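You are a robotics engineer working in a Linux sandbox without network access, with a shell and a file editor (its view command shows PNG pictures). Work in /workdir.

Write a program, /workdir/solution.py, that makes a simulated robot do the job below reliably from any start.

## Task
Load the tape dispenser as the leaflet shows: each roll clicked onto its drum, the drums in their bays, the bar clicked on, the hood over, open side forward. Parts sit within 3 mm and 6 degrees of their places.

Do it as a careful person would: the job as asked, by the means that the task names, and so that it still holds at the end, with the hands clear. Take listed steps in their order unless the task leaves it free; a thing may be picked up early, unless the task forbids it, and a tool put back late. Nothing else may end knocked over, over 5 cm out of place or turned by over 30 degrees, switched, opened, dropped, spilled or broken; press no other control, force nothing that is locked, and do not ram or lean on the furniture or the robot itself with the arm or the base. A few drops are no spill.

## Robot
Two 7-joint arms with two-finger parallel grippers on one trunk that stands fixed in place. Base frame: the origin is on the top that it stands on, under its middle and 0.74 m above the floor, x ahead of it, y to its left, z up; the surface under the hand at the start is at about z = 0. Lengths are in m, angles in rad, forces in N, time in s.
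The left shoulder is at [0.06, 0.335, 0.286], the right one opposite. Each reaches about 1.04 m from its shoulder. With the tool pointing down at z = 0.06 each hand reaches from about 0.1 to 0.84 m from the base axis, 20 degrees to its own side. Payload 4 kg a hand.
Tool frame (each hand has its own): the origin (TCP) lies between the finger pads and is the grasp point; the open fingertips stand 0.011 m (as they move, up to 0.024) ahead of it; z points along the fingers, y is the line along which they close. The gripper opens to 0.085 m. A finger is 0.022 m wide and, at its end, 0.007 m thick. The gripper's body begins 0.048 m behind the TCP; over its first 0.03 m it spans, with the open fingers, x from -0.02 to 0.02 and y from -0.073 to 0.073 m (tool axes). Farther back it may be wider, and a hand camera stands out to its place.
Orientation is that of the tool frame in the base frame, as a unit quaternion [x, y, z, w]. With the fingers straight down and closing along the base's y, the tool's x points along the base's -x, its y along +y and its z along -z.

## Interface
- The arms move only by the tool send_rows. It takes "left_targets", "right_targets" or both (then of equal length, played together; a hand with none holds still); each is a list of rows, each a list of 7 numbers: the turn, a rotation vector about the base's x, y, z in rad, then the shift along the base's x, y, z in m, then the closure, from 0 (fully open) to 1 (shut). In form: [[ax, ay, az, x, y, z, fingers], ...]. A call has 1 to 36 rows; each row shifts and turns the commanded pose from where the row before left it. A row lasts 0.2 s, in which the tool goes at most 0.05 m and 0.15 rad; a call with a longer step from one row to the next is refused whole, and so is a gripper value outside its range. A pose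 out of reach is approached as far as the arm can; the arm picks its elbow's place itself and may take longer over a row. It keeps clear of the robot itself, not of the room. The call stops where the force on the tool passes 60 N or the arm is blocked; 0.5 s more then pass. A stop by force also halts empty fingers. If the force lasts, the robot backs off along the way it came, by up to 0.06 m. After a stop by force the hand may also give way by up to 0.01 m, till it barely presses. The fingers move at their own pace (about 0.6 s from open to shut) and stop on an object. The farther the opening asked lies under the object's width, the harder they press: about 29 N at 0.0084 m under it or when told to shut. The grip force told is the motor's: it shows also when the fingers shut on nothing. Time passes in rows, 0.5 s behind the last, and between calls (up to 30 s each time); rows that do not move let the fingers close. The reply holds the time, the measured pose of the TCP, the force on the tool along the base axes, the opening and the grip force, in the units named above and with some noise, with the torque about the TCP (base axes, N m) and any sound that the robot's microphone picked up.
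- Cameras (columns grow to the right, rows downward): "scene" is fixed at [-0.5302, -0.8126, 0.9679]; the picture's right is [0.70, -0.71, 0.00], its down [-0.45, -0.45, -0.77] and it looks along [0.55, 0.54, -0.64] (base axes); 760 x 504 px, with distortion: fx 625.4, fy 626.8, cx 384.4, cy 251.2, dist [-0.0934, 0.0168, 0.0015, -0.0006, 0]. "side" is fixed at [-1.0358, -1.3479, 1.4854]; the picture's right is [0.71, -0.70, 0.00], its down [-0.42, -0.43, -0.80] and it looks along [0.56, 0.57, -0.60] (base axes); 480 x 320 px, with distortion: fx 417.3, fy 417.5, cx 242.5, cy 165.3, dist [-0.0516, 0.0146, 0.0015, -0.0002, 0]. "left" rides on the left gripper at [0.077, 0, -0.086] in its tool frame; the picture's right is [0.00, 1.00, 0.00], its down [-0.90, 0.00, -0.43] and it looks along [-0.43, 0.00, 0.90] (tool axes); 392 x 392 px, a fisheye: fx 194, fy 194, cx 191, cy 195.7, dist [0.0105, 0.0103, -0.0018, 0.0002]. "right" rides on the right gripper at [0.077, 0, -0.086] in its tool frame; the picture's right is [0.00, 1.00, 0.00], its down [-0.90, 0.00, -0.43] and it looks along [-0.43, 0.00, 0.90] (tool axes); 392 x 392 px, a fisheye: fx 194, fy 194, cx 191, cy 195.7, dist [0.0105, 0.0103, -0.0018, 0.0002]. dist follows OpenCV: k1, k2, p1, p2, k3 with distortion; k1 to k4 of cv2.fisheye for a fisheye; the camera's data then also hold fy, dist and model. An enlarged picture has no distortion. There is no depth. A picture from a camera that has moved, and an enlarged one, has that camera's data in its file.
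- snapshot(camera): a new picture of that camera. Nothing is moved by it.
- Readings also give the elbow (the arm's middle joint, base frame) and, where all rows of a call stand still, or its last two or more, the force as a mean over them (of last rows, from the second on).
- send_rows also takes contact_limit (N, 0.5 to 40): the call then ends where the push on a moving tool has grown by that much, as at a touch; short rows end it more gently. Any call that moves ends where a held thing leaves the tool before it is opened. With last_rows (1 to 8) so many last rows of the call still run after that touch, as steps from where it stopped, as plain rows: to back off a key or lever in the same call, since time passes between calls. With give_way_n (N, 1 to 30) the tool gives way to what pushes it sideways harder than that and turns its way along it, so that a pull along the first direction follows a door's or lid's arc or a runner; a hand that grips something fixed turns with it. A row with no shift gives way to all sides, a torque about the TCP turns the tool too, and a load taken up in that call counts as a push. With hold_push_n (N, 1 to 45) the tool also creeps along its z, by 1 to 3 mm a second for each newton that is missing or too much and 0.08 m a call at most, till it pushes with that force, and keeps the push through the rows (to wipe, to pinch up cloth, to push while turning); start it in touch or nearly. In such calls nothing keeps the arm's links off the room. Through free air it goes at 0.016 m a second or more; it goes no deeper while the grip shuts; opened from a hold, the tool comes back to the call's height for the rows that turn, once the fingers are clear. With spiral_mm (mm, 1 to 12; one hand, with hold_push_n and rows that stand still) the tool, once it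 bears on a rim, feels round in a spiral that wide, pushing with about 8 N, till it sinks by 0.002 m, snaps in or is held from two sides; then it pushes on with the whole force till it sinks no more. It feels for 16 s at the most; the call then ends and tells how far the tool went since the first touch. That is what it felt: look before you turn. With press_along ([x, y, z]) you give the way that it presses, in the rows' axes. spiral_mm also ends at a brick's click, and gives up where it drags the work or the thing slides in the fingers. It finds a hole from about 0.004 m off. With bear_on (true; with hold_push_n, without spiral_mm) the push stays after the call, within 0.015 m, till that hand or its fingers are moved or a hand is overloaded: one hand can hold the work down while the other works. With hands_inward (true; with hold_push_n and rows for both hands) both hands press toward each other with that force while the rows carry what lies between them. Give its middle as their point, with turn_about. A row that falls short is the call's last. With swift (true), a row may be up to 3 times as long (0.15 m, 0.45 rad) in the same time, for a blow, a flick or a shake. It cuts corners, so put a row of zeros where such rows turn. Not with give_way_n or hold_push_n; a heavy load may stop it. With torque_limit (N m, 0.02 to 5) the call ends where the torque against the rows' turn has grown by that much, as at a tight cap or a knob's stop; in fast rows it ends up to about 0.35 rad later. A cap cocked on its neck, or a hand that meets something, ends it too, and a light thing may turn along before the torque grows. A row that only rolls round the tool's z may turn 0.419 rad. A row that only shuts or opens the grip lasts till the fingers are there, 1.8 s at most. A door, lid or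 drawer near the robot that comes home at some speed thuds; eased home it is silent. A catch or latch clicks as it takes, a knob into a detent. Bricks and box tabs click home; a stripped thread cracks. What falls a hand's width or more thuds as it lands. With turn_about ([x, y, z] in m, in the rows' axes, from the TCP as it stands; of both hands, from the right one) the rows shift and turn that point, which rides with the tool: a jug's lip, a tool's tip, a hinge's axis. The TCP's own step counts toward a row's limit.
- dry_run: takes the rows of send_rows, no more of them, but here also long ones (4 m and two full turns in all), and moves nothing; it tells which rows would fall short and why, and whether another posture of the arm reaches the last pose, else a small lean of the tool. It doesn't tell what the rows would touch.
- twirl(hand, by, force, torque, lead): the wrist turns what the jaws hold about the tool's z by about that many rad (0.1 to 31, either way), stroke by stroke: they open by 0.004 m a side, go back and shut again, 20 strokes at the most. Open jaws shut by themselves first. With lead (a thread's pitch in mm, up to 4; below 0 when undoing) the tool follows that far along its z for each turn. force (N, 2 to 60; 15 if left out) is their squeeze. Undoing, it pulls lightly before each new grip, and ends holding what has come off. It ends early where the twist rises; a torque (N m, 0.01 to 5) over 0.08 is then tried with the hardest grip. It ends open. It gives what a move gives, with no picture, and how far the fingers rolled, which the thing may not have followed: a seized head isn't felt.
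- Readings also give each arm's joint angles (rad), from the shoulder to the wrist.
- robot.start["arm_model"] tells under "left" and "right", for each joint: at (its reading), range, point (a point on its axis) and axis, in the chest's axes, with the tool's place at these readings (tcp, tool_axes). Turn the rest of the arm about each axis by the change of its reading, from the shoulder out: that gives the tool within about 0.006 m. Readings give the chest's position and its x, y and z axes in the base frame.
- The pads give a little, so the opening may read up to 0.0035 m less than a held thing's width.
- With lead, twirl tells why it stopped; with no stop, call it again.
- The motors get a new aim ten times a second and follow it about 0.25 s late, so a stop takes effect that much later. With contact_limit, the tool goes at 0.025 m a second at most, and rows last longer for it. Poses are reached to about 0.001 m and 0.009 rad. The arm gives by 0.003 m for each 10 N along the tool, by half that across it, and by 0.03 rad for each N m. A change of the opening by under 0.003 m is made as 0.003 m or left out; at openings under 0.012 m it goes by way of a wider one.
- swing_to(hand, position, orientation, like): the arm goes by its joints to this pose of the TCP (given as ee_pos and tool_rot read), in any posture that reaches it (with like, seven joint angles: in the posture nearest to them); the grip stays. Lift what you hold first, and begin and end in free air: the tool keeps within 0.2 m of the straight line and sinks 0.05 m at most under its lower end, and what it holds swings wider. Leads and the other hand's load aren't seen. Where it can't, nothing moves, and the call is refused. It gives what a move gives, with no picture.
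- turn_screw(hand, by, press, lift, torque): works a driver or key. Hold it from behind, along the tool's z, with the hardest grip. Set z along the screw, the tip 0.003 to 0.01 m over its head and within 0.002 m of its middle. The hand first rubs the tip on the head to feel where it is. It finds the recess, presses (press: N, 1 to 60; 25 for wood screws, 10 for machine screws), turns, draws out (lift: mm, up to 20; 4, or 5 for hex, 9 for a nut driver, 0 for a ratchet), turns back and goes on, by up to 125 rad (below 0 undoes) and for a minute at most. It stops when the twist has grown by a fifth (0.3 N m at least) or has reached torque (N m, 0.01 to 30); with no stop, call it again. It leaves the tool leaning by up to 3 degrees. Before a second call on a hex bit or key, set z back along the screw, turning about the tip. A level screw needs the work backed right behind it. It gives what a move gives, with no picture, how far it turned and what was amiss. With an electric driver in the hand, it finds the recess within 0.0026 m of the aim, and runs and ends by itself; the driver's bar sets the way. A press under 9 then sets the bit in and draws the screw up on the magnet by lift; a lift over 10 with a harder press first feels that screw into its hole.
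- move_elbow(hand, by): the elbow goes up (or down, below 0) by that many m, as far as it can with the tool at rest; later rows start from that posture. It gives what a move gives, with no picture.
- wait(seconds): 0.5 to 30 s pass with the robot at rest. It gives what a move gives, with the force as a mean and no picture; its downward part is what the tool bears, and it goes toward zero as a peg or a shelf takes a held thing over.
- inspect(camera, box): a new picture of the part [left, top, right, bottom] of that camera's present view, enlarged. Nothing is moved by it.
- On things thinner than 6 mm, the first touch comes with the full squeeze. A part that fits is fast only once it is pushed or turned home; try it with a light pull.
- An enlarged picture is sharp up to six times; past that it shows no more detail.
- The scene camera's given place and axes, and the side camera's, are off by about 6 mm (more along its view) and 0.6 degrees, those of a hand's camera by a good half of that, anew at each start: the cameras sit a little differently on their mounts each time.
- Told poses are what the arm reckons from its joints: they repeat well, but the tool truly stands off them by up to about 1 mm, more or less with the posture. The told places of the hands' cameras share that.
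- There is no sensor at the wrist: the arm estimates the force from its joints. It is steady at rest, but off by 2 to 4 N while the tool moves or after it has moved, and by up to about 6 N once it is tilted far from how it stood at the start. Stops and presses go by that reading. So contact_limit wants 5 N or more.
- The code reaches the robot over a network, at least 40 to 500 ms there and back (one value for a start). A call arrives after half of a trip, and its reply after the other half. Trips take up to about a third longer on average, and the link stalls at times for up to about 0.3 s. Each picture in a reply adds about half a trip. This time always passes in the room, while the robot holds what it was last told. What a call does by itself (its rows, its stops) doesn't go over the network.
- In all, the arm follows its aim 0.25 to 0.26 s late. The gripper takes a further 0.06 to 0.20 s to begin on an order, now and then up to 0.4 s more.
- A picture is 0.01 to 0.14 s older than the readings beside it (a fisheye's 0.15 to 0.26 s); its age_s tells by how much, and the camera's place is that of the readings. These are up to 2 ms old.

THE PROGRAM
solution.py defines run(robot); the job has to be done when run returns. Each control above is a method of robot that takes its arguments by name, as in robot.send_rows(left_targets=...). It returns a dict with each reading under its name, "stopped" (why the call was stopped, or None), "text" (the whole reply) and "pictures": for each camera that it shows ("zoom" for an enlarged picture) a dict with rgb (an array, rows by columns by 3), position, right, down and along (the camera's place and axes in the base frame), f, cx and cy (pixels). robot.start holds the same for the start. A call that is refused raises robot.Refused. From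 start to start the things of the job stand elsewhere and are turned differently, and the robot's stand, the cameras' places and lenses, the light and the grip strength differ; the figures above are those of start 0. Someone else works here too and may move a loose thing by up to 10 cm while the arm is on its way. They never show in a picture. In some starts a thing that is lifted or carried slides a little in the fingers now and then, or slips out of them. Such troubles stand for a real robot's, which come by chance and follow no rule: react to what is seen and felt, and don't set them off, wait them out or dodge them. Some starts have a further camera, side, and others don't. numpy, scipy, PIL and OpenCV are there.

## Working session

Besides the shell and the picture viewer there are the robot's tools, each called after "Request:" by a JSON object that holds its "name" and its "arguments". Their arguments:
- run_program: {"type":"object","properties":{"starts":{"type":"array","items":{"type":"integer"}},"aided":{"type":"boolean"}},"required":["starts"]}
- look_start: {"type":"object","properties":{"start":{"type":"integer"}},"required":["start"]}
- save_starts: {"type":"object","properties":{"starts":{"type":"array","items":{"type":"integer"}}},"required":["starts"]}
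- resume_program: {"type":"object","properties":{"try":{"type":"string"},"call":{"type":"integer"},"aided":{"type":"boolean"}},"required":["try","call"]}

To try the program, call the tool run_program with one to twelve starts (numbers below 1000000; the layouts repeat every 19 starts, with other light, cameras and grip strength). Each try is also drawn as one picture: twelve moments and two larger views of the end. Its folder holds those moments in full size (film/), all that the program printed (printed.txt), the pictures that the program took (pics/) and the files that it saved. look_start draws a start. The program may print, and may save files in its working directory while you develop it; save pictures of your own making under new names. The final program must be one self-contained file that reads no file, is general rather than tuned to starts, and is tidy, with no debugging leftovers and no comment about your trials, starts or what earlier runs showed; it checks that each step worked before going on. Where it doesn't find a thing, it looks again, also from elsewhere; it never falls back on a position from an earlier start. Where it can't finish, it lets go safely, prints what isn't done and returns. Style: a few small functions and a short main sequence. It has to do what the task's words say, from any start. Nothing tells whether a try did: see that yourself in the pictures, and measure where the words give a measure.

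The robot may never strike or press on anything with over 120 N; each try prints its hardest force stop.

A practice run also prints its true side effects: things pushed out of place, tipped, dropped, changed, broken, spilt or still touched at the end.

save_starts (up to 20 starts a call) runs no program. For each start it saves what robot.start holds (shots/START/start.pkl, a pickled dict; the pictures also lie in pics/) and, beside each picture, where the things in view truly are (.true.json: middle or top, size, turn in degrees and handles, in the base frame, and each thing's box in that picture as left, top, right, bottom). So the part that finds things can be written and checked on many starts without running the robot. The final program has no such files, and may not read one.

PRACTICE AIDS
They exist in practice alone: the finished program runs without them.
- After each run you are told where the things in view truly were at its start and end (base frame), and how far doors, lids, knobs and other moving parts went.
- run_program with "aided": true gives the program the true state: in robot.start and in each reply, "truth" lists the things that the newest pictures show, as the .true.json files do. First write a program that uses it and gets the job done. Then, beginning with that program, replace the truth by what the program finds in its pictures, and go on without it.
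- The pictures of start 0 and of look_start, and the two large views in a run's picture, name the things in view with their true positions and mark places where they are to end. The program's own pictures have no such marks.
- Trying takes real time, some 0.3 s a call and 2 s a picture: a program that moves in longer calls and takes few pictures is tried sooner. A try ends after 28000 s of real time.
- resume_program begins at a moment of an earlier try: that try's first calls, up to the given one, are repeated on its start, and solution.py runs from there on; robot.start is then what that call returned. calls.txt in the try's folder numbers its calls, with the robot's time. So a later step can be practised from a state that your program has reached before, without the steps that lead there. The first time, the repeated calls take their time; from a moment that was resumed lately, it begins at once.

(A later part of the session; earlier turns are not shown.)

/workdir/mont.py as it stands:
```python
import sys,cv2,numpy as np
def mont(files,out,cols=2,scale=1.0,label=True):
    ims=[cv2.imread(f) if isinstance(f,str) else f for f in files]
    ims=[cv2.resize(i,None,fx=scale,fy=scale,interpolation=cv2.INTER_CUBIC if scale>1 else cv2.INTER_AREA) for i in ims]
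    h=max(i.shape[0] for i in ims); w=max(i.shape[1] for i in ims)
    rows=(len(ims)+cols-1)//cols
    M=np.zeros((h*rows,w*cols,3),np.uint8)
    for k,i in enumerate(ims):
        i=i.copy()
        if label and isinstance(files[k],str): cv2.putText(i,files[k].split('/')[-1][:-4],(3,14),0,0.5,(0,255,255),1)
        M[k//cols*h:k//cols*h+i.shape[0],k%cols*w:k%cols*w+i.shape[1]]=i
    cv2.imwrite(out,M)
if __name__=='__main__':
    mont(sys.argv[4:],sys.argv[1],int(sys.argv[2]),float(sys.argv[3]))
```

```bash
cd /workdir; cat src/e_things.py src/f_hand.py; cat dev/hook.py; cat dev/fitlib.py; cat dev/res.py; cat dev/ev.sh
```

```text
# ---------------------------------------------------------------- the things and how they are held

class Grasp(namedtuple("Grasp", "tool width opening cost in_air")):
    """The tool's pose in a thing's frame, and how wide the fingers stand when they hold and when they come.

    in_air tells whether it will do for taking the thing from the other hand.
    """

    @property
    def within(self):
        return self.width > self.opening


# Poses in the frame of a base thing, the heights over them at which the aim is checked,
# and how far over them a thing may come to rest.
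Goal = namedtuple("Goal", "base poses stages slack")


def yaws(step):
    return [spin(angle * DEG) for angle in range(0, 360, step)]


def pinches(point, into, closing, width, opening, tilts, copies, cost=0.0):
    """Grasps with the lowest corner of the pads at a point (mm), leaning by these degrees."""
    grasps = []
    for tilt, across in itertools.product(sorted({*tilts, *-np.array(tilts)}), (closing, -closing)):
        z = carry(spin(tilt * DEG, across), into)
        x = np.cross(across, z)
        lead = PAD_HALF * np.sign(tilt) * (x - np.cross(across, into) * max(0, 1 - abs(tilt) / 45))
        tool = axes_frame(across, z, np.array(point) * MM + lead - tip_reach(width * MM) * z)
        grasps += [Grasp(copy @ tool, width * MM, opening * MM, cost + 0.6 * (tilt / 45) ** 2, tilt == 0)
                   for copy in copies]
    return grasps


def stub_grasps(width):
    half_turn = yaws(15)[:12]
    return (pinches((0, 0, ROLL_SEAT + width + 2), -Z, Y, 10, 28, (0, 15, 30, 45, 58), half_turn)
            + pinches((0, 0, 8), Z, Y, 10, 28, (0, 30), half_turn))


def face_grasps(width):
    copies = [quarter @ spin(turn * DEG) for quarter in QUARTERS for turn in (35, 45, 55)]
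    return pinches((30, 0, ROLL_SEAT + width / 2), -X, Z, width, width + 14, (0,), copies)


def roll_grasps(width):
    """By the wall; or, if it is deep enough, on the backs of the fingers, which keeps the roll round."""
    flips = [np.eye(4), frame((0, 0, width * MM), np.pi * X)]
    turns = [turn @ flip for turn in yaws(15) for flip in flips]
    by_wall = pinches((0, 41.7, max(2, width - 26)), -Z, Y, 8.3, 17, (0, 15, 30, 45, 58), turns, 3)
    within = pinches((0, 0, width - 12), -Z, Y, 56, 46, (0, 15, 30), turns[:24]) if width > 15 else []
    return by_wall + [grasp._replace(in_air=False) for grasp in within]


def rim_presses(width):
    return pinches((0, 0, ROLL_SEAT + width), -Z, Y, 74, 74, (0, 15, 30, 45), yaws(15)[:12])


def bar_presses():
    """With the fingers side by side along the bar, or shut and across it."""
    return (pinches((0, 0, 0), -Z, X, 4, 4, (0, 15, 30), [np.eye(4)])
            + pinches((0, 0, 0), -Z, Y, 0, 0, (0, 15, 30, 45), [np.eye(4)], 0.5))


def bar_grasps():
    flips = [np.eye(4), spin(np.pi, X)]
    tilts = (0, 15, 30, 45)
    flat = [pinches((x, 0, -3), -Z, Y, 16, 29, tilts, flips, abs(x) / 20) for x in (0, -25, 25, -45, 45)]
    on_edge = [pinches((x, 5, 0), Y, Z, 12, 29, tilts, flips, 1) for x in (-50, 50)]
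    return sum(flat + on_edge, [])


class Thing:
    """A thing's model, the ways it can lie (tilt, turn and period in degrees), and where it is.

    Pinched is its shape in a hard grip. Its twins are the turns after which it looks the same.
    """

    def __init__(self, name, shape, rests, grasps=(), soft=False, pinched=None):
        self.name, self.kind, self.shape, self.grasps = name, name.split()[-1], shape, list(grasps)
        self.soft, self.pinched, self.sided = soft, pinched, name in ("dispenser", "hood")
        self.rests = []
        for tilt, turn, period in rests:
            pose = spin(tilt * DEG, X) @ spin(turn * DEG)
            self.rests.append((raised(pose, -carry(pose, shape.skin)[:, 2].min()), period * DEG))
        self.middle = (shape.skin.min(0) + shape.skin.max(0)) / 2
        self.probes = shape.skin[thinned(shape.skin, np.ptp(shape.skin, axis=0).max() / 8)]
        self.twins = [np.eye(4)]
        if self.kind in ("roll", "bar"):
            self.twins.append(frame(2 * self.middle * Z, np.pi * X))
        self.pose, self.last_pose, self.sure = None, np.eye(4), False
        self.identified, self.clarity, self.slips = False, 1.0, 0

    @property
    def centre(self):
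        return carry(self.pose, self.middle)


def make_things():
    knob = pinches((0, 0, 118), -Z, Y, 19, 36, (0, 15, 30, 45), yaws(15)[:12])
    things = [Thing("leaflet", leaflet_shape(), [(0, 0, 360)]),
              Thing("carton", carton_shape(), [(0, 0, 180)]),
              Thing("dispenser", dispenser_shape(), [(0, 0, 360)]),
              Thing("board", board_shape(), [(0, 0, 180)]),
              Thing("hood", hood_shape(), [(0, 0, 180)], knob),
              Thing("bar", bar_shape(), [(0, 0, 180), (90, 0, 180)], bar_grasps())]
    for colour, width in ROLL_WIDTH.items():
        fallen = [(tilt, 45, 360) for tilt in (19, 98, 148)]
        wheel = [(tilt, turn, 360) for tilt in (19, 90, 162) for turn in (0, 45)]
        things += [Thing(f"{colour} drum", drum_shape(colour), [(0, 0, 90), (180, 0, 90), *fallen],
                         [grasp._replace(in_air=True) for grasp in stub_grasps(width)]),
                   Thing(f"{width} mm roll", roll_shape(width), [(0, 0, 1), (90, 0, 180)], roll_grasps(width),
                         soft=True),
                   Thing(f"loaded {colour} drum", loaded_shape(colour), [(0, 0, 90), (180, 0, 90), *wheel],
                         stub_grasps(width) + face_grasps(width), pinched=loaded_shape(colour, 0.1))]
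    return {thing.name: thing for thing in things}


# ---------------------------------------------------------------- moving

class Hand:
    """One arm: its readings, its moves and what it holds."""

    def __init__(self, bench, side):
        self.bench, self.side = bench, side
        self.chain = Chain(bench.robot.start, side)
        self.eye = inverse(self.pose) @ camera_pose(bench.robot.start["pictures"][side])
        self.asked = self.opening
        self.load, self.grip, self.width, self.felt = None, None, 0, None
        self.shunned = []

    def reading(self, name):
        return self.bench.state[f"{self.side}_{name}"]

    @property
    def pose(self):
        return frame(self.reading("ee_pos"), Rotation.from_quat(self.reading("tool_rot")).as_rotvec())

    @property
    def joints(self):
        return np.array(self.reading("joint angles"))

    @property
    def opening(self):
        return float(np.clip(self.reading("gripper_width"), 0, OPEN))

    @property
    def squeeze(self):
        return self.reading("finger_force")

    @property
    def other(self):
        return next(hand for hand in self.bench.hands if hand is not self)

    def carried(self):
        """The hand and its load as balls in the tool's frame."""
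        if not self.load:
            return hand_balls(self.opening)
        points = carry(self.grip, self.load.probes)
        return np.vstack([hand_balls(self.opening), np.c_[points, np.full(len(points), 4 * MM)]])

    def body(self):
        return self.chain.balls(self.joints, hand_balls(self.opening))[0]

    def send(self, steps, **limits):
        rows = [[*map(float, step), 1 - self.asked / OPEN] for step in steps]
        return self.bench.call("send_rows", **{f"{self.side}_targets": rows}, **limits)

    def set_opening(self, opening):
        if abs(opening - self.asked) > 1e-4:
            self.asked = opening
            self.send([np.zeros(6)])

    def move(self, pose, speed=0.025, **limits):
        """Goes straight to the pose; tells whether the move was stopped."""
        way = np.r_[turn_between(self.pose, pose), pose[:3, 3] - self.pose[:3, 3]]
        count = min(36, int(max(np.linalg.norm(way[:3]) / 0.1, np.linalg.norm(way[3:]) / speed)) + 1)
        return bool(self.send([way / count] * count, **limits)["stopped"])

    def reach(self, pose, **limits):
        """A straight move that has to arrive."""
        for _ in range(3):
            self.move(pose, **limits)
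            self.check_load()
            distance, angle = apart(self.pose, pose)
            if distance < 3 * MM and angle < 2 * DEG:
                return
        self.shunned.append(pose)
        raise Trouble(f"the {self.side} hand was held up")

    def swing(self, joints, halvings=2):
        """Goes by the joints, in legs that are short enough to follow the planned way."""
        for goal in np.linspace(self.joints, joints, int(np.abs(joints - self.joints).max() / 1.3) + 2)[1:]:
            pose = self.chain.forward(goal)[0][0]
            try:
                self.bench.call("swing_to", hand=self.side, position=pose[:3, 3].tolist(), like=goal.tolist(),
                                orientation=Rotation.from_matrix(pose[:3, :3]).as_quat().tolist())
            except Refusal:
                if halvings:
                    self.swing((self.joints + goal) / 2, halvings - 1)
                    self.swing(goal, halvings - 1)
            self.check_load()
            if apart(self.pose, pose)[0] > 0.015:
                raise Trouble(f"the {self.side} arm didn't get through")

    def shut_gently(self, opening):
        """Finds the lightest grip that holds: more than about 2 N would flatten a ring."""
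        for attempt in range(12):
            self.set_opening(opening + 5 * MM)
            self.asked = opening
            self.send([np.zeros(6)] * 4)
            if 0.55 < self.squeeze < 2 + 0.2 * attempt or opening < 6 * MM:
                return
            if self.squeeze < 2:
                opening -= FINGER_STEP
            else:
                opening = max(opening + FINGER_STEP, self.opening - 0.4 * MM)

    def take_hold(self, thing, grasp):
        if grasp.within:
            self.set_opening(grasp.width)
        elif thing.soft:
            self.shut_gently(grasp.width)
        else:
            self.set_opening(0)
        if not -6.5 * MM < self.opening - grasp.width < 3.5 * MM or self.squeeze < 0.5 and not grasp.within:
            self.set_opening(grasp.opening)
            thing.sure = False
            raise Trouble(f"the fingers missed the {thing.name}")
        self.load, self.grip, self.width, self.felt = thing, inverse(self.pose) @ thing.pose, self.opening, thing.pose

    def let_go(self, opening):
        self.load = None
        self.set_opening(opening)

    def track_load(self, squeeze_before):
        """Keeps up with the load's pose, and with the place where it was last felt."""
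        self.load.pose = self.pose @ self.grip
        if max(squeeze_before, self.squeeze) > 0.5:
            self.felt = self.load.pose

    def check_load(self, unseen=False):
        if self.load and (self.opening < self.width / 2 or unseen and self.squeeze < 0.5):
            thing, self.load = self.load, None
            thing.pose, thing.sure, thing.slips = self.felt, False, thing.slips + 1
            raise Trouble(f"the {thing.name} slipped out")


class Room:
    """What one arm has to keep clear of: with the other arm as it stands, or else folded away."""

    def __init__(self, hand, without=(), other_arm=True, extra=MAST[:0]):
        self.hand, things = hand, hand.bench.things
        skins = [carry(t.pose, t.shape.skin) for t in things.values()
                 if t.pose is not None and t is not hand.load and t not in without]
        self.things = cKDTree(np.vstack(skins + [-Z]))
        other = hand.other
        self.balls = np.vstack([MAST, extra, other.chain.column, other.body() if other_arm else other.chain.folded])
        self.body = cKDTree(self.balls[:, :3])
        self.wall = hand.bench.wall()

    def gaps(self, joints, carried):
        """For each posture the least gap to anything but the table, and the height of its lowest point."""
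        balls = self.hand.chain.balls(joints, carried)
        centres, radii = balls[..., :3], balls[..., 3]
        distance, nearest = self.body.query(centres, k=3, distance_upper_bound=0.2)
        gap = (distance - self.balls[nearest.clip(0, len(self.balls) - 1), 3]).min(-1)
        gap = np.minimum(gap, self.things.query(centres, distance_upper_bound=0.12, eps=0.02)[0])
        gap = np.minimum(gap, centres @ self.wall[:3] + self.wall[3])
        own = np.concatenate([np.broadcast_to(self.hand.chain.column[::2], (len(balls), 5, 4)), balls[:, :5]], 1)
        far = np.linalg.norm(centres[:, 14:, None] - own[:, None, :, :3], axis=-1) - own[:, None, :, 3]
        gap[:, 14:] = np.minimum(gap[:, 14:], far.min(-1))
        return (gap - radii).min(1).clip(None, 0.06), (centres[..., 2] - radii).min(1)

    def rate(self, tools, carried, ways=(), least=3 * MM, in_tool=False, upright=0.7):
        """Cost of each tool pose, come to from these offsets, and the posture at the farthest offset."""
        chain, hand = self.hand.chain, self.hand
        _, first, copies = np.unique(tools[:, :3].round(4) + 0.0, axis=0, return_index=True, return_inverse=True)
        tools = tools[first]
        joints, fine = chain.solve(tools)
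        cost = np.where(fine, upright * (np.arccos(-tools[:, 2, 2].clip(-1, 1)) / (45 * DEG)) ** 2, np.inf)
        for pose in hand.shunned:
            distance, angle = apart(tools, pose)
            cost += 3 * np.exp(-(distance / 0.15) ** 2 - (angle / 0.5) ** 2)
        for way in (0 * Z, *ways):
            left = np.flatnonzero(cost < np.inf)
            if not len(left):
                break
            poses = tools[left]
            poses[:, :3, 3] += poses[:, :3, :3] @ way if in_tool else way
            reached, fine = chain.solve(poses, joints[left]) if way.any() else (joints[left], True)
            gap, lowest = self.gaps(reached, carried)
            fine &= (np.abs(reached - joints[left]).max(1) < 0.9) & (gap > least) & (lowest > 0)
            crowding = 3 * np.exp(-gap.clip(0) / 0.006) + 0.8 * np.exp(-gap.clip(0) / 0.03)
            cost[left] += np.where(fine, (crowding + strain(reached)) / (1 + len(ways)) ** 0.5, np.inf)
            joints[left] = reached
        cost += 0.06 * np.abs(joints - hand.joints).max(1)
        return cost[copies.ravel()], joints[copies.ravel()]

    def route(self, goal):
        """Postures that lead to the goal through free air, high over the table."""
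        start, carried = self.hand.joints, self.hand.carried()
        gap, lowest = self.gaps(np.array([start, goal]), carried)
        if gap[1] < -2 * MM or lowest[1] < 0.03:
            return None
        margin = np.minimum(0.022, np.minimum(0.7 * gap, gap - 2 * MM))
        floor = np.minimum(self.hand.bench.floor, lowest - 0.008)

        def free(joints):
            ends = np.abs(joints[:, None] - [start, goal]).max(-1) < 0.35
            gaps, heights = self.gaps(joints, carried)
            return (gaps > np.where(ends, margin, 0.022).min(1)) & (heights > floor.min())

        def leg_free(a, b):
            return free(np.linspace(a, b, int(np.abs(b - a) @ (25, 25, 15, 20, 10, 10, 4)) + 2)).all()

        if leg_free(start, goal):
            return [goal]
        between = start + RANDOM.uniform(-0.1, 1.1, (500, 1)) * (goal - start)
        drawn_in = self.hand.chain.facing(0, -0.1)[0] - between
        between += RANDOM.uniform(0, 1, (500, 1)) * drawn_in * (0, 1, 1, 1, 1, 1, 0)
        between += RANDOM.normal(size=(500, 7)) * (0.3, 0.2, 0.05, 0.25, 0.2, 0.3, 0.3) * RANDOM.uniform(0, 1.3, (500, 1))
        between = between.clip(self.hand.chain.limits[:, 0] + 0.1, self.hand.chain.limits[:, 1] - 0.1)
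        nodes = np.vstack([start, goal, between[free(between)][:200]])
        lengths, checked = cdist(*[nodes * (1, 1, 0.7, 0.8, 0.5, 0.5, 0.2)] * 2) + 0.15, set()
        for _ in range(600):
            before = dijkstra(lengths, indices=1, return_predecessors=True)[1]
            path = [0]
            while path[-1] > 1 or len(path) == 1:
                path.append(before[path[-1]])
            if path[-1] < 0:
                break
            for a, b in zip(path, path[1:]):
                if (a, b) not in checked and not leg_free(nodes[a], nodes[b]):
                    lengths[a, b] = lengths[b, a] = 0
                    break
                checked.add((a, b))
            else:
                return nodes[path[1:]]
        return None


def strain(joints):
    """A cost for postures that are stretched, twisted, behind the mast or near the ends of the joints."""
    size = np.abs(joints)
    excess = np.array([(joints[:, 0] - 1.85) / 0.25, (0.55 - size[:, 3]) / 0.25, (size[:, 3] - 2.3) / 0.2,
                       (size[:, 5] - 1.8) / 0.2, (size[:, 6] - 2.4) / 0.5])
    return (np.sum(excess.clip(0) ** 2, 0) + 2 * size[:, 2] ** 2 + 0.1 * size[:, 4] ** 2
            + 0.4 * np.exp(-(size[:, 5] / 0.25) ** 2))


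def make_way(hand, postures):
    """Folds the other arm away if it is near these postures."""
    other = hand.other
    busy = hand.chain.balls(postures, hand.carried()).reshape(-1, 4)[::2]

    def gap(joints):
        balls = other.chain.balls(joints, other.carried())[:, ::2]
        return np.array([(cdist(b[:, :3], busy[:, :3]) - b[:, 3:] - busy[:, 3]).min() for b in balls])

    if gap(other.joints)[0] > 0.09:
        return
    parks = np.vstack([other.chain.facing(np.arange(-2.1, 2.2, 0.3), lean, 1.65) for lean in (-0.1, -0.35, -0.55)])
    parks[:, 6] = other.joints[6].clip(-2.5, 2.5)
    cost = 3 * np.exp(-gap(parks) / 0.06) + 0.15 * np.abs(parks - other.joints).max(1)
    cost += 0.5 * (parks[:, 0] - 0.9).clip(0) + strain(parks)
    cost[Room(other).gaps(parks, other.carried())[0] < 0.03] = np.inf
    for k in np.argsort(cost)[:3]:
        if cost[k] == np.inf or follow(other, parks[k]):
            return


def follow(hand, goal):
    """Takes an arm to a posture while the other stays; tells whether there was a way."""
    legs = Room(hand).route(goal)
    for leg in [] if legs is None else legs:
        hand.swing(leg)
    return legs is not None


def travel(hand, goal):
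    make_way(hand, np.linspace(hand.joints, goal, 5)[1:])
    try:
        if not follow(hand, goal):
            raise Trouble(f"no free way for the {hand.side} arm")
    except Trouble:
        hand.shunned.append(hand.chain.forward(goal)[0][0])
        raise




# ======== development hook ========
import time as _t, pickle as _pk, traceback as _tb, os as _os
_L=open('log.txt','w'); _S=dict(n=0,truth={},bench=None)
np.set_printoptions(suppress=True,linewidth=200,precision=2)
def _log(*a):
    b=_S['bench']; _L.write(f"{b.state['clock'] if b else 0:7.1f} "+' '.join(str(x) for x in a)+'\n'); _L.flush()
_print=print; _R=np.random.default_rng(); _DROP=None
#DROP
def print(*a):
    _log('PRINT',*a); _S['np']=_S.get('np',0)+1
    if _S['np']<=(0 if _DROP else 4): _print(f"{_S['bench'].state['clock']:.0f}",*a)
    if _S['np']>(24 if _DROP else 14): raise RuntimeError('too many troubles')
_call=Bench.call
def _c(self,name,**k):
    _S['bench']=self
    with open('state.pkl','ab') as f:
        if not _S.get('dumped'):
            _S['dumped']=1; st=dict(self.robot.start); st['pictures']={c:{**p,'rgb':p['rgb'].shape} for c,p in st['pictures'].items()}; _pk.dump(st,f)
        _pk.dump(dict(clock=self.state['clock'],things={n:(t.pose,t.sure) for n,t in self.things.items()},mounts=dict(self.mounts),floor=self.floor,
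            hands=[(h.asked,h.load and h.load.name,h.grip,h.width) for h in self.hands]),f)
    try: r=_call(self,name,**k)
    except Refusal as e: _log('REFUSED',name,k.get('hand'),np.round(k.get('like',[]),2),str(e)[:100]); raise
    for t in r.get('truth') or []:
        o=_S['truth'].get(t['name']); _S['truth'][t['name']]=t
        if o and 'centre' in t and any(w in t['name'] for w in('board','dispenser','leaflet','carton')) and np.linalg.norm(np.subtract(t['centre'],o['centre']))>.0018: _log('  MOVED',t['name'],(np.subtract(t['centre'],o['centre']))*1000)
    for h in self.hands:
        if h.load and not h.other.load and _S.get('drop',{}).get(h.load.name) is not None and name!='inspect':
            _S['drop'][h.load.name]-=1
            if _S['drop'][h.load.name]<0:
                _S['drop'][h.load.name]=None; _log('DROP',h.load.name,h.load.centre,f'{np.degrees(np.arccos(h.load.pose[2,2])):.0f}deg')
                self.state.update(self.robot.send_rows(**{h.side+'_targets':[[0]*6+[1-min(OPEN,h.opening+.014)/OPEN]]*3+[[0]*6+[1-h.asked/OPEN]]*4}))
    ex=[l for l in r['text'].split('\n') if l and not l.startswith(('clock','left_','right_','chest','left joints allow','right joints allow','left joints','right joints','stopped in','heard'))] if name in('send_rows','swing_to') else []
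    if r.get('stopped') or r.get('heard') or ex: _log('   !',name,(r.get('stopped') or '')[:90],r.get('heard') or '',' | '.join(ex)[:200])
    return r
Bench.call=_c
_TN={'12 mm roll':'narrow','24 mm roll':'medium','36 mm roll':'wide'}
def _truth(thing):
    key=_TN.get(thing.name,thing.name.replace('loaded ',''))
    for n,t in _S['truth'].items():
        if key in n: return t
_mp=match_pose
def match_pose(bench,thing,views,guess,spread,pivot=None,shape=None):
    t0=_t.process_time(); pose,share=_mp(bench,thing,views,guess,spread,pivot,shape); _S['n']+=1; t=_truth(thing); e=''
    if t: e=f"err {(carry(pose,thing.middle)-t['centre'])*1000} tilt {np.degrees(np.arccos(np.clip(pose[2,2],-1,1))):.1f}/{t['tilt']} yaw {np.degrees(np.arctan2(pose[1,0],pose[0,0])):.1f}/{t['yaw']}"
    _log(f"  fit#{_S['n']} {thing.name}{'*' if shape else ''} {views[-1].camera[0]}{len(views)} share {share:.2f} d {(carry(pose,thing.middle)-carry(guess,thing.middle))*1000} {np.degrees(apart(pose,guess)[1]):.1f}deg",e,f'{_t.process_time()-t0:.1f}s')
    v=views[-1]; sh=shape or thing.shape; ed=sh.visible(carry(inverse(pose),v.pose[:3,3])); p=carry(pose,ed[:,0]); p=p[v.shows(p)]; p=p[bench.unhidden(thing,p,v.pose[:3,3])]
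    im=cv2.resize(v.rgb[:,:,::-1],None,fx=1.5,fy=1.5,interpolation=cv2.INTER_CUBIC)
    for u in v.project(p): cv2.circle(im,tuple(np.round(((u+.5)*1.5-.5)*16).astype(int)),11,(0,255,0),-1,cv2.LINE_AA,4)
    cv2.imwrite(f"f{_S['n']:03}.jpg",im)
    with open('fits.pkl','ab') as f:
        _pk.dump(dict(n=_S['n'],name=thing.name,guess=guess,spread=spread,pivot=pivot,pose=pose,share=share,rival=shape is not None,truth=t,things={k:x.pose for k,x in bench.things.items()},mounts=dict(bench.mounts),
          views=[{k:(cv2.imencode('.png',x)[1] if k=='rgb' else x) for k,x in vars(w).items() if k not in('cache','mounts')} for w in views]),f)
    return pose,share
def _wrap(name,show=lambda *a,**k:'',after=lambda r,*a,**k:''):
    f=globals()[name]
    def g(*a,**k):
        if name!='follow': _log(name,show(*a,**k))
        t0=_t.process_time(); r=f(*a,**k); x=after(r,*a,**k)
        if x: _log(' ->',name,x)
        return r
    globals()[name]=g
def _tilt(p): return f'{np.degrees(np.arccos(np.clip(-p[2,2],-1,1))):.0f}deg'
_wrap('locate_load',lambda b,h:f'{h.opening*1000:.1f} {h.squeeze}')
_wrap('travel',lambda h,g,**k:f"{h.side} {g} {h.chain.forward(g)[0][0,:3,3]} {_tilt(h.chain.forward(g)[0][0])}",lambda r,h,g,**k:f'dq {h.joints-g}' if np.abs(h.joints-g).max()>0.25 else '')
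_wrap('follow',lambda h,g:h.side,lambda r,*a:'' if r else 'NO WAY'); _wrap('pick',lambda b,t,g:t.name); _wrap('hand_over',lambda b,h,g:h.side); _wrap('find',lambda b,t:t.name)
_wrap('put',lambda b,h,g,*a:f'{h.load.name} {h.side}'); _wrap('set_down',lambda b,h,*a:h.side)
_wrap('press',lambda b,d,*a:d.name,lambda r,*a:f'click {r}'); _wrap('calibrate',lambda b,h:h.side,lambda r,b,h:f"{b.mounts[h.side][:3,3]*1000} {turn_between(np.eye(4),b.mounts[h.side])/DEG}")
_wrap('sink',lambda h,t,s:f'off {(h.pose-t)[:3,3]*1000} {turn_between(t,h.pose)/DEG}',lambda r,h,t,s:f"{r} off {(h.pose-t)[:3,3]*1000} {turn_between(t,h.pose)/DEG} F {h.reading('ft_force')}")
_wrap('study',lambda b,t,*a:f'{t.name} {t.centre}',lambda r,*a:str(r)); _wrap('examine',lambda b,t:f'{t.name} {t.centre}'); _wrap('judge',lambda *a:'',lambda r,*a:f'{r[1]:.2f} {r[2]:.2f}')
_off=offsets
def offsets(t,g):
    r=_off(t,g); _log(f'  offsets {t.name} {r[0]*1000:.1f} {r[1]*1000:.1f} {r[2]/DEG:.1f}'); return r
_th=Hand.take_hold
def _t2(self,t,g):
    _log('  hold off',carry(inverse(t.pose@g.tool),self.pose[:3,3])*1000,self.joints)
    _th(self,t,g)
    if t.soft: _log(f'  grip {self.asked*1000:.2f} {self.opening*1000:.1f}/{self.squeeze}')
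    if _DROP and t.name not in _S.setdefault('drop',{}) and _R.uniform()<_DROP(t): _S['drop'][t.name]=int(_R.integers(2,8))
Hand.take_hold=_t2
_so=Hand.set_opening
def _s2(self,o):
    a=(self.opening,self.squeeze); _so(self,o)
    if self.squeeze>0.5 or a[1]>0.5: _log(f'  width {self.side} {a[0]*1000:.1f}/{a[1]} -> {self.opening*1000:.1f}/{self.squeeze}')
Hand.set_opening=_s2
_cand=TopView.candidates
def _c2(self,*a,**k):
    t0=_t.process_time(); r=_cand(self,*a,**k); _log('  cands',[(round(s,3),*p[:2,3].round(2).tolist()) for s,p in r[:4]],f'{_t.process_time()-t0:.1f}s'); return r
TopView.candidates=_c2
_run=run
def run(robot):
    for t in robot.start.get('truth') or []: _S['truth'][t['name']]=t
    try: _run(robot)
    except Exception as e: _log(_tb.format_exc()); _print('EXC',repr(e))
    _print('troubles',_S.get('np',0))
    _log('END cpu',_t.process_time())
import pickle,glob,sys,numpy as np,cv2
exec(''.join(open(f).read() for f in sorted(glob.glob('/workdir/src/*.py'))))
np.set_printoptions(suppress=True,linewidth=200,precision=2)
def stream(p):
    if not __import__("os").path.exists(p): return []
    out=[]
    with open(p,'rb') as f:
        while True:
            try: out.append(pickle.load(f))
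            except EOFError: return out
def mkview(d,mounts):
    v=View.__new__(View); vars(v).update(d); v.rgb=cv2.imdecode(d['rgb'],1); v.cache={}; v.mounts=mounts; return v
def fits(run): return stream(glob.glob(f'/workdir/runs/{run}*')[0]+'/fits.pkl')
def stretch(rgb,s=1.5):
    im=cv2.resize(rgb[:,:,::-1],None,fx=s,fy=s,interpolation=cv2.INTER_CUBIC).astype(np.float32)
    g=cv2.GaussianBlur(im,(0,0),40); return (128+2.5*(im-g)).clip(0,255).astype(np.uint8)
"""res.py RUN CLOCK BODYFILE: builds solution.py that goes on from the first call of RUN ending at or after CLOCK"""
import sys,pickle,base64,glob,os,numpy as np
run,clock,body=sys.argv[1],float(sys.argv[2]),sys.argv[3]
d=glob.glob(f'/workdir/runs/{run}*')[0]
def stream(p):
    out=[]
    with open(p,'rb') as f:
        while True:
            try: out.append(pickle.load(f))
            except EOFError: return out
calls=[l.split() for l in open(d+'/calls.txt')]
n,t=next((int(c[0]),float(c[1])) for c in calls if float(c[1])>=clock-0.051)
if os.path.exists(d+'/state.pkl'):
    S=stream(d+'/state.pkl'); start=S[0]; st=next((s for s in S[1:] if s['clock']>=t-0.12),S[-1])
    later=[s for s in S[1:] if s['clock']<t-0.12]
    if later: st['hands']=[(a[0],*b[1:]) for a,b in zip(later[-1]['hands'],st['hands'])]
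else:
    start=pickle.load(open('/workdir/shots/0/start.pkl','rb')); start['pictures']={c:{**p,'rgb':p['rgb'].shape} for c,p in start['pictures'].items()}
    F=stream(d+'/fits.pkl')[57]
    st=dict(things={k:(p,p is not None) for k,p in F['things'].items()},mounts=F['mounts'],floor=0.125,hands=[(0.03,None,None,0),(0.0303,None,None,0)])
src=''.join(open(f).read() for f in sorted(glob.glob('/workdir/src/*.py')))+open('/workdir/dev/hook.py').read()
src+=f"""
import base64
_start,_st=_pk.loads(base64.b64decode({base64.b64encode(pickle.dumps((start,st)))!r}))
{open(body).read()}
def _run(robot):
    now=dict(robot.start)
    for p in _start['pictures'].values(): p['rgb']=np.zeros(p['rgb'],np.uint8)
    robot.start=_start; b=Bench(robot); b.state.update(now); b.floor=_st['floor']; b.mounts.update(_st['mounts']); _S['bench']=b
    for n,(p,s) in _st['things'].items(): b.things[n].pose,b.things[n].sure,b.things[n].identified=p,s,True
    for h,(a,l,g,w) in zip(b.hands,_st['hands']): h.asked,h.load,h.grip,h.width=a,l and b.things[l],g,w
    body(b)
"""
open('/workdir/solution.py','w').write(src); print(os.path.basename(d),'call',n,'at',t)
#!/bin/bash
# ev.sh RUN: events of each start
for d in /workdir/runs/$1*; do echo "== ${d##*/}"; grep -E 'DROP|PRINT|MOVED|Traceback|Error|END|examine|-> study' $d/log.txt | awk -v t0=${2:-0} '$1>=t0' | sed 's/; trying again//; s/ -> study//; s/PRINT //; s/  */ /g' | awk '{ if ($2=="True"||$2=="False") {if (last!="") printf " %s", substr($2,1,1)} else {printf "\n%s", substr($0,1,90); last=$2} }'; echo; done
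```

```bash
cd /workdir; ls runs | tail -20; ls runs/045_start56 | head -30; grep -n "" runs/045_start56/log.txt | tail -60 | cut -c1-200
```

```text
040_start49
041_start49
042_start49
043_start49
044_start52
044_start54
044_start55
044_start56
044_start57
044_start58
044_start59
044_start60
045_start54
045_start56
045_start58
045_start61
045_start62
045_start63
045_start64
045_start65
calls.txt
f001.jpg
f002.jpg
f003.jpg
f004.jpg
f005.jpg
f006.jpg
f007.jpg
f008.jpg
f009.jpg
f010.jpg
f011.jpg
f012.jpg
f013.jpg
f014.jpg
f015.jpg
f016.jpg
f017.jpg
f018.jpg
f019.jpg
f020.jpg
f021.jpg
f022.jpg
f023.jpg
f024.jpg
f025.jpg
f026.jpg
f027.jpg
f028.jpg
f029.jpg
402:  944.5 travel right [ 0.69  0.31 -0.    2.02  0.33  0.67 -1.12] [ 0.41 -0.12  0.17] 15deg
403:  951.3 locate_load 16.0 31.8
404:  951.3   fit#135 bar r1 share 0.97 d [-0.1  -0.24  0.05] 0.6deg err [0.18 0.45 0.47] tilt 0.8/1 yaw 169.7/169.0 0.1s
405:  951.3   fit#136 dispenser r1 share 0.62 d [-0.71  0.08 -1.29] 0.5deg err [-1.12  0.05  0.89] tilt 0.3/0 yaw -10.2/-11.0 0.1s
406:  951.3   fit#137 dispenser r1 share 0.62 d [-0.69  0.14 -1.54] 0.6deg err [-1.1   0.11  0.64] tilt 0.3/0 yaw -10.2/-11.0 0.1s
407:  954.3 sink off [-0.23 -0.02 66.35] [ 0.01  0.12 -0.06]
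408:  960.7  -> sink True off [-0.83 -0.02 -1.25] [ 0.13  0.11 -0.05] F [0.7, 0.3, -1.0]
409:  960.7 locate_load 16.0 32.1
410:  960.7   fit#138 bar r1 share 0.97 d [ 0.18 -0.29  0.14] 0.3deg err [-0.27  0.97  1.06] tilt 0.3/1 yaw 169.7/169.0 0.1s
411:  960.7   fit#139 dispenser r1 share 0.56 d [-0.29  0.65 -0.37] 0.6deg err [-1.41  0.7   0.52] tilt 0.3/0 yaw -10.2/-11.0 0.1s
412:  960.7   fit#140 dispenser r1 share 0.54 d [-0.14  0.82 -0.83] 0.5deg err [-1.27  0.87  0.06] tilt 0.1/0 yaw -10.3/-11.0 0.1s
413:  964.6 sink off [ 0.34 -0.05 19.42] [ 0.15  0.04 -0.11]
414:  967.7    ! send_rows stopped in row 9 (right hand): the force on the tool changed by as much as was asked; the   
415:  967.7  -> sink True off [ 0.54 -0.05  2.32] [ 0.05  0.16 -0.13] F [0.7, -1.6, 0.1]
416:  969.0   width right 16.0/32.2 -> 25.3/0.0
417:  972.7   fit#141 bar r1 share 1.00 d [0.07 0.01 1.43] 1.4deg err [-0.78  0.74  0.58] tilt 1.7/0 yaw 169.7/169.0 0.1s
418:  972.7   offsets bar 0.1 1.4 1.4
419:  972.7 press bar
420:  975.2 travel left [0.85 0.79 0.   0.96 0.   1.4  0.9 ] [ 0.46 -0.13  0.22] 0deg
421:  984.2   fit#142 dispenser l1 share 0.59 d [ 1.22 -1.6  -0.58] 0.7deg err [-0.19 -0.9  -0.06] tilt 0.2/0 yaw -10.9/-11.0 0.1s
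422:  984.2   fit#143 dispenser l1 share 0.60 d [ 1.23 -1.62 -0.66] 0.8deg err [-0.18 -0.92 -0.14] tilt 0.2/0 yaw -10.9/-11.0 0.1s
423:  986.5 sink off [-0.69  0.2  46.89] [ 0.09  0.12 -0.15]
424:  991.5    ! send_rows stopped in row 20 (left hand): the force on the tool changed by as much as was asked; the   
425:  991.5  -> sink True off [-0.89 -0.    4.09] [-0.08  0.13 -0.15] F [-0.2, 0.6, 1.7]
426:  995.3    ! send_rows  snap 
427:  996.8    ! send_rows stopped in row 3 (left hand): the held thing left the tool; the commanded pose is now the   
428:  998.2  -> press click True
429:  998.2   offsets hood 260.0 -13.4 89.6
430:  998.2 pick hood
431: 1001.4 travel left [1.2  0.33 0.   1.57 0.   1.23 0.82] [ 0.22 -0.08  0.27] 1deg
432: 1008.3   fit#144 hood l1 share 0.91 d [-0.17  0.79 -0.61] 1.2deg err [ 0.84  0.97 -0.56] tilt 0.5/0 yaw -101.0/-101.0 0.1s
433: 1011.4   fit#145 hood l1 share 0.79 d [-0.32 -0.24  0.27] 0.2deg err [ 0.52  0.73 -0.29] tilt 0.4/0 yaw -101.0/-101.0 0.1s
434: 1015.0   hold off [ 0.    0.59 -0.14] [ 1.16  0.49 -0.06  1.79  0.04  0.86  0.79]
435: 1016.4   width left 36.0/0.1 -> 19.5/31.6
436: 1020.6 put hood left
437: 1020.6 travel left [ 0.73  0.62  0.    1.08  0.01  1.43 -0.28] [ 0.48 -0.04  0.28] 1deg
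438: 1030.8 locate_load 19.5 31.7
439: 1030.8   fit#146 hood l1 share 0.67 d [ 1.12 -0.28  0.46] 1.2deg err [-0.49  0.28  0.16] tilt 1.2/1 yaw -11.1/-11.0 0.1s
440: 1030.8   fit#147 hood l1 share 0.67 d [ 1.13 -0.29  0.47] 1.2deg err [-0.49  0.26  0.17] tilt 1.2/1 yaw -11.1/-11.0 0.1s
441: 1030.8   fit#148 dispenser l1 share 0.50 d [-0.21  0.25  1.06] 0.3deg err [-0.4  -0.65  1.  ] tilt 0.3/0 yaw -10.9/-11.0 0.1s
442: 1030.8   fit#149 dispenser l1 share 0.51 d [-0.2   0.29  1.35] 0.3deg err [-0.39 -0.61  1.29] tilt 0.4/0 yaw -10.9/-11.0 0.1s
443: 1036.1 sink off [ 0.15  1.23 42.19] [ 0.07 -0.13  0.23]
444: 1040.6  -> sink True off [ 0.45 -0.77 -1.91] [ 0.1  -0.02  0.23] F [-0.1, 1.7, -0.7]
445: 1040.6 locate_load 19.5 32.0
446: 1040.6   fit#150 hood l1 share 0.67 d [ 0.16  1.95 -2.77] 1.7deg err [ 0.05  2.51 -2.22] tilt 1.6/0 yaw -10.4/-11.0 0.1s
447: 1040.6   fit#151 hood l1 share 0.67 d [ 0.27  2.03 -2.97] 1.8deg err [ 0.15  2.59 -2.42] tilt 1.7/0 yaw -10.4/-11.0 0.1s
448: 1040.6   fit#152 dispenser l1 share 0.56 d [-0.1   0.28  0.51] 0.2deg err [-0.51 -0.37  1.52] tilt 0.5/0 yaw -10.8/-11.0 0.1s
449: 1040.6   fit#153 dispenser l1 share 0.56 d [-0.1   0.29  0.6 ] 0.2deg err [-0.5  -0.35  1.6 ] tilt 0.5/0 yaw -10.8/-11.0 0.1s
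450: 1045.9 sink off [-0.48  0.19 59.51] [-0.05 -0.51  0.08]
451: 1051.9  -> sink True off [-0.48 -0.11 -1.29] [-0.09  0.33  0.07] F [2.0, 0.6, -1.8]
452: 1051.9 locate_load 19.5 31.7
453: 1051.9   fit#154 hood l1 share 0.72 d [ 0.56  1.32 -1.23] 1.2deg err [ 0.88  3.67 -3.59] tilt 0.8/2 yaw -10.8/-11.0 0.1s
454: 1051.9   fit#155 dispenser l1 share 0.44 d [-0.14  0.15  0.33] 0.1deg err [-0.64 -0.21  1.84] tilt 0.5/0 yaw -10.8/-11.0 0.1s
455: 1051.9   fit#156 dispenser l1 share 0.44 d [-0.14  0.18  0.4 ] 0.1deg err [-0.65 -0.19  1.91] tilt 0.5/0 yaw -10.8/-11.0 0.1s
456: 1054.7 sink off [ 0.42 -0.08 11.95] [0.06 0.05 0.04]
457: 1056.8  -> sink True off [ 0.72 -0.08  0.05] [-0.17  0.1   0.04] F [1.6, 0.3, 2.1]
458: 1058.6   width left 19.5/31.6 -> 31.7/0.2
459: 1062.2   fit#157 hood l1 share 0.82 d [-1.1  -2.45  1.46] 1.8deg err [-0.02  1.28 -1.27] tilt 1.9/4 yaw -11.1/-11.0 0.1s
460: 1062.2   offsets hood 2.7 1.5 1.8
461: 1062.2 END cpu 116.224757051
```

```bash
cd /workdir; d=runs/045_start56; python3 mont.py view/h56.png 3 0.9 $d/f144.jpg $d/f145.jpg $d/f146.jpg $d/f150.jpg $d/f154.jpg $d/f157.jpg; cat dev/hoodtest*.py | head -80; tail -12 $d/printed.txt | cut -c1-250
```

```text
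exec(open('/workdir/dev/fitlib.py').read())
import os
P='/tmp/hoods.pkl'
if not os.path.exists(P):
    C=[]
    for d in sorted(glob.glob('/workdir/runs/0[1-4]*')):
        F=stream(d+'/fits.pkl'); seen=set()
        for i,f in enumerate(F):
            if f['name']=='hood' and not f['rival'] and f['truth'] and f['share']>.45 and i>0 and F[i-1]['rival'] and F[i-1]['name']=='hood':
                C.append((os.path.basename(d),f))
    pickle.dump(C,open(P,'wb'))
C=pickle.load(open(P,'rb'))
SHEETS=Shape([box(-92,92,-55,55,109,112),box(-92,-89,-55,55,0,112),box(89,92,-55,55,0,112),box(-92,92,52,55,0,112),box(-92,92,-55,-52,75,112)],{})
T=make_things()
def evidence(view,pose,things):
    grid=carry(pose,np.array(lattice(np.arange(-.25,.25,.005),np.arange(-.2,.2,.005),0)))
    eye=view.pose[:3,3]; grid=grid[view.shows(grid)]
    for n,p in things.items():
        if p is not None and n!='hood': grid=grid[~hidden(T[n].shape.solids,carry(inverse(p),grid),carry(inverse(p),eye))]
    counts=[sum(hidden([s],carry(inverse(p),grid),carry(inverse(p),eye)).astype(int) for s in SHEETS.solids) for p in (pose,pose@spin(np.pi))]
    inner=(counts[0]+counts[1]>0)
    if inner.sum()<20: return np.zeros(3),0
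    near=cKDTree(grid[inner]).query(grid)[0]<.015
    grid=grid[near]; counts=[c[near] for c in counts]; differ=counts[0]!=counts[1]
    col=np.log(sample(cv2.GaussianBlur(view.rgb.astype(np.float32),(0,0),1.5),view.project(grid)[None])[0]+5)
    out=[]
    for feat in (col[:,:1]-col[:,1:2], col[:,:1]-col[:,1:], col):
        res=[]
        for c in counts:
            A=np.c_[np.ones(len(c)),grid[:,:2]-pose[:2,3],c]; w=np.ones(len(c))
            for _ in range(6):
                r=np.linalg.norm(feat-A@np.linalg.lstsq(A*w[:,None],feat*w[:,None],rcond=None)[0],axis=1); w=1/np.sqrt(r+.003)
            res.append(r)
        out.append(np.sum(np.sign(res[1]-res[0])[differ])/(differ.sum()+50))
    return np.array(out),differ.sum()
rows=[]
for name,f in C:
    pose=f['pose']; yaw=np.degrees(np.arctan2(pose[1,0],pose[0,0]))
    wrong=np.cos(np.radians(yaw-f['truth']['yaw']))<0
    if wrong: pose=pose@spin(np.pi)
    E=[evidence(mkview(v,f['mounts']),pose,f['things']) for v in f['views']]
    rows+=[e for e,n in E]
    if wrong or min(e.min() for e,n in E)<.15: print(name,'WRONG' if wrong else '',f"z{pose[2,3]*1000:.0f}",*[f'{e}/{n}' for e,n in E])
rows=np.array(rows); print(len(C),len(rows),np.percentile(rows,(0,5,25,50),axis=0))
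exec(open('/workdir/dev/fitlib.py').read())
import os
P='/tmp/hoods.pkl'
if not os.path.exists(P):
    C=[]
    for d in sorted(glob.glob('/workdir/runs/0[1-4]*')):
        F=stream(d+'/fits.pkl'); seen=set()
        for i,f in enumerate(F):
            if f['name']=='hood' and not f['rival'] and f['truth'] and f['share']>.45 and i>0 and F[i-1]['rival'] and F[i-1]['name']=='hood':
                C.append((os.path.basename(d),f))
    pickle.dump(C,open(P,'wb'))
C=pickle.load(open(P,'rb'))
SHEETS=Shape([box(-92,92,-55,55,109,112),box(-92,-89,-55,55,0,112),box(89,92,-55,55,0,112),box(-92,92,52,55,0,112),box(-92,92,-55,-52,75,112)],{})
T=make_things()
def evidence(view,pose,things):
    eye=view.pose[:3,3]
    spots=carry(pose,lattice(np.arange(-.25,.25,.003),np.arange(-.2,.2,.003),0))
    pairs=np.vstack([spots,spots+.008*pose[:3,1]])
    ok=view.shows(pairs)
    counts=[sum(hidden([s],carry(inverse(p),pairs),carry(inverse(p),eye)).astype(int) for s in SHEETS.solids).reshape(2,-1) for p in (pose,pose@spin(np.pi))]
    ok=ok.reshape(2,-1).all(0)
    A,B=[(c[1]-c[0])[ok] for c in counts]
    same=(A==B)&(np.abs(A)==1)
    if same.sum()<10: return np.zeros(3),0
    col=np.log(sample(cv2.GaussianBlur(view.rgb.astype(np.float32),(0,0),2),view.project(pairs).reshape(2,-1,2)[:,ok])+5)
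    d=col[1]-col[0]; out=[]
    for feat in (d[:,:1]-d[:,1:2], d[:,:1]-d[:,1:], d):
        step=np.median(feat[same]*A[same,None],0)
        r=[np.linalg.norm(feat-c[:,None]*step,axis=1) for c in (A,B)]
        out.append(np.sum(np.sign(r[1]-r[0]))/((A!=B).sum()+50))
    return np.array(out),(A!=B).sum()
rows=[]
for name,f in [c for c in C if c[1]['pose'][2,3]<.02]:
    pose=f['pose']; yaw=np.degrees(np.arctan2(pose[1,0],pose[0,0]))
    wrong=np.cos(np.radians(yaw-f['truth']['yaw']))<0
    if wrong: pose=pose@spin(np.pi)
troubles 0
```

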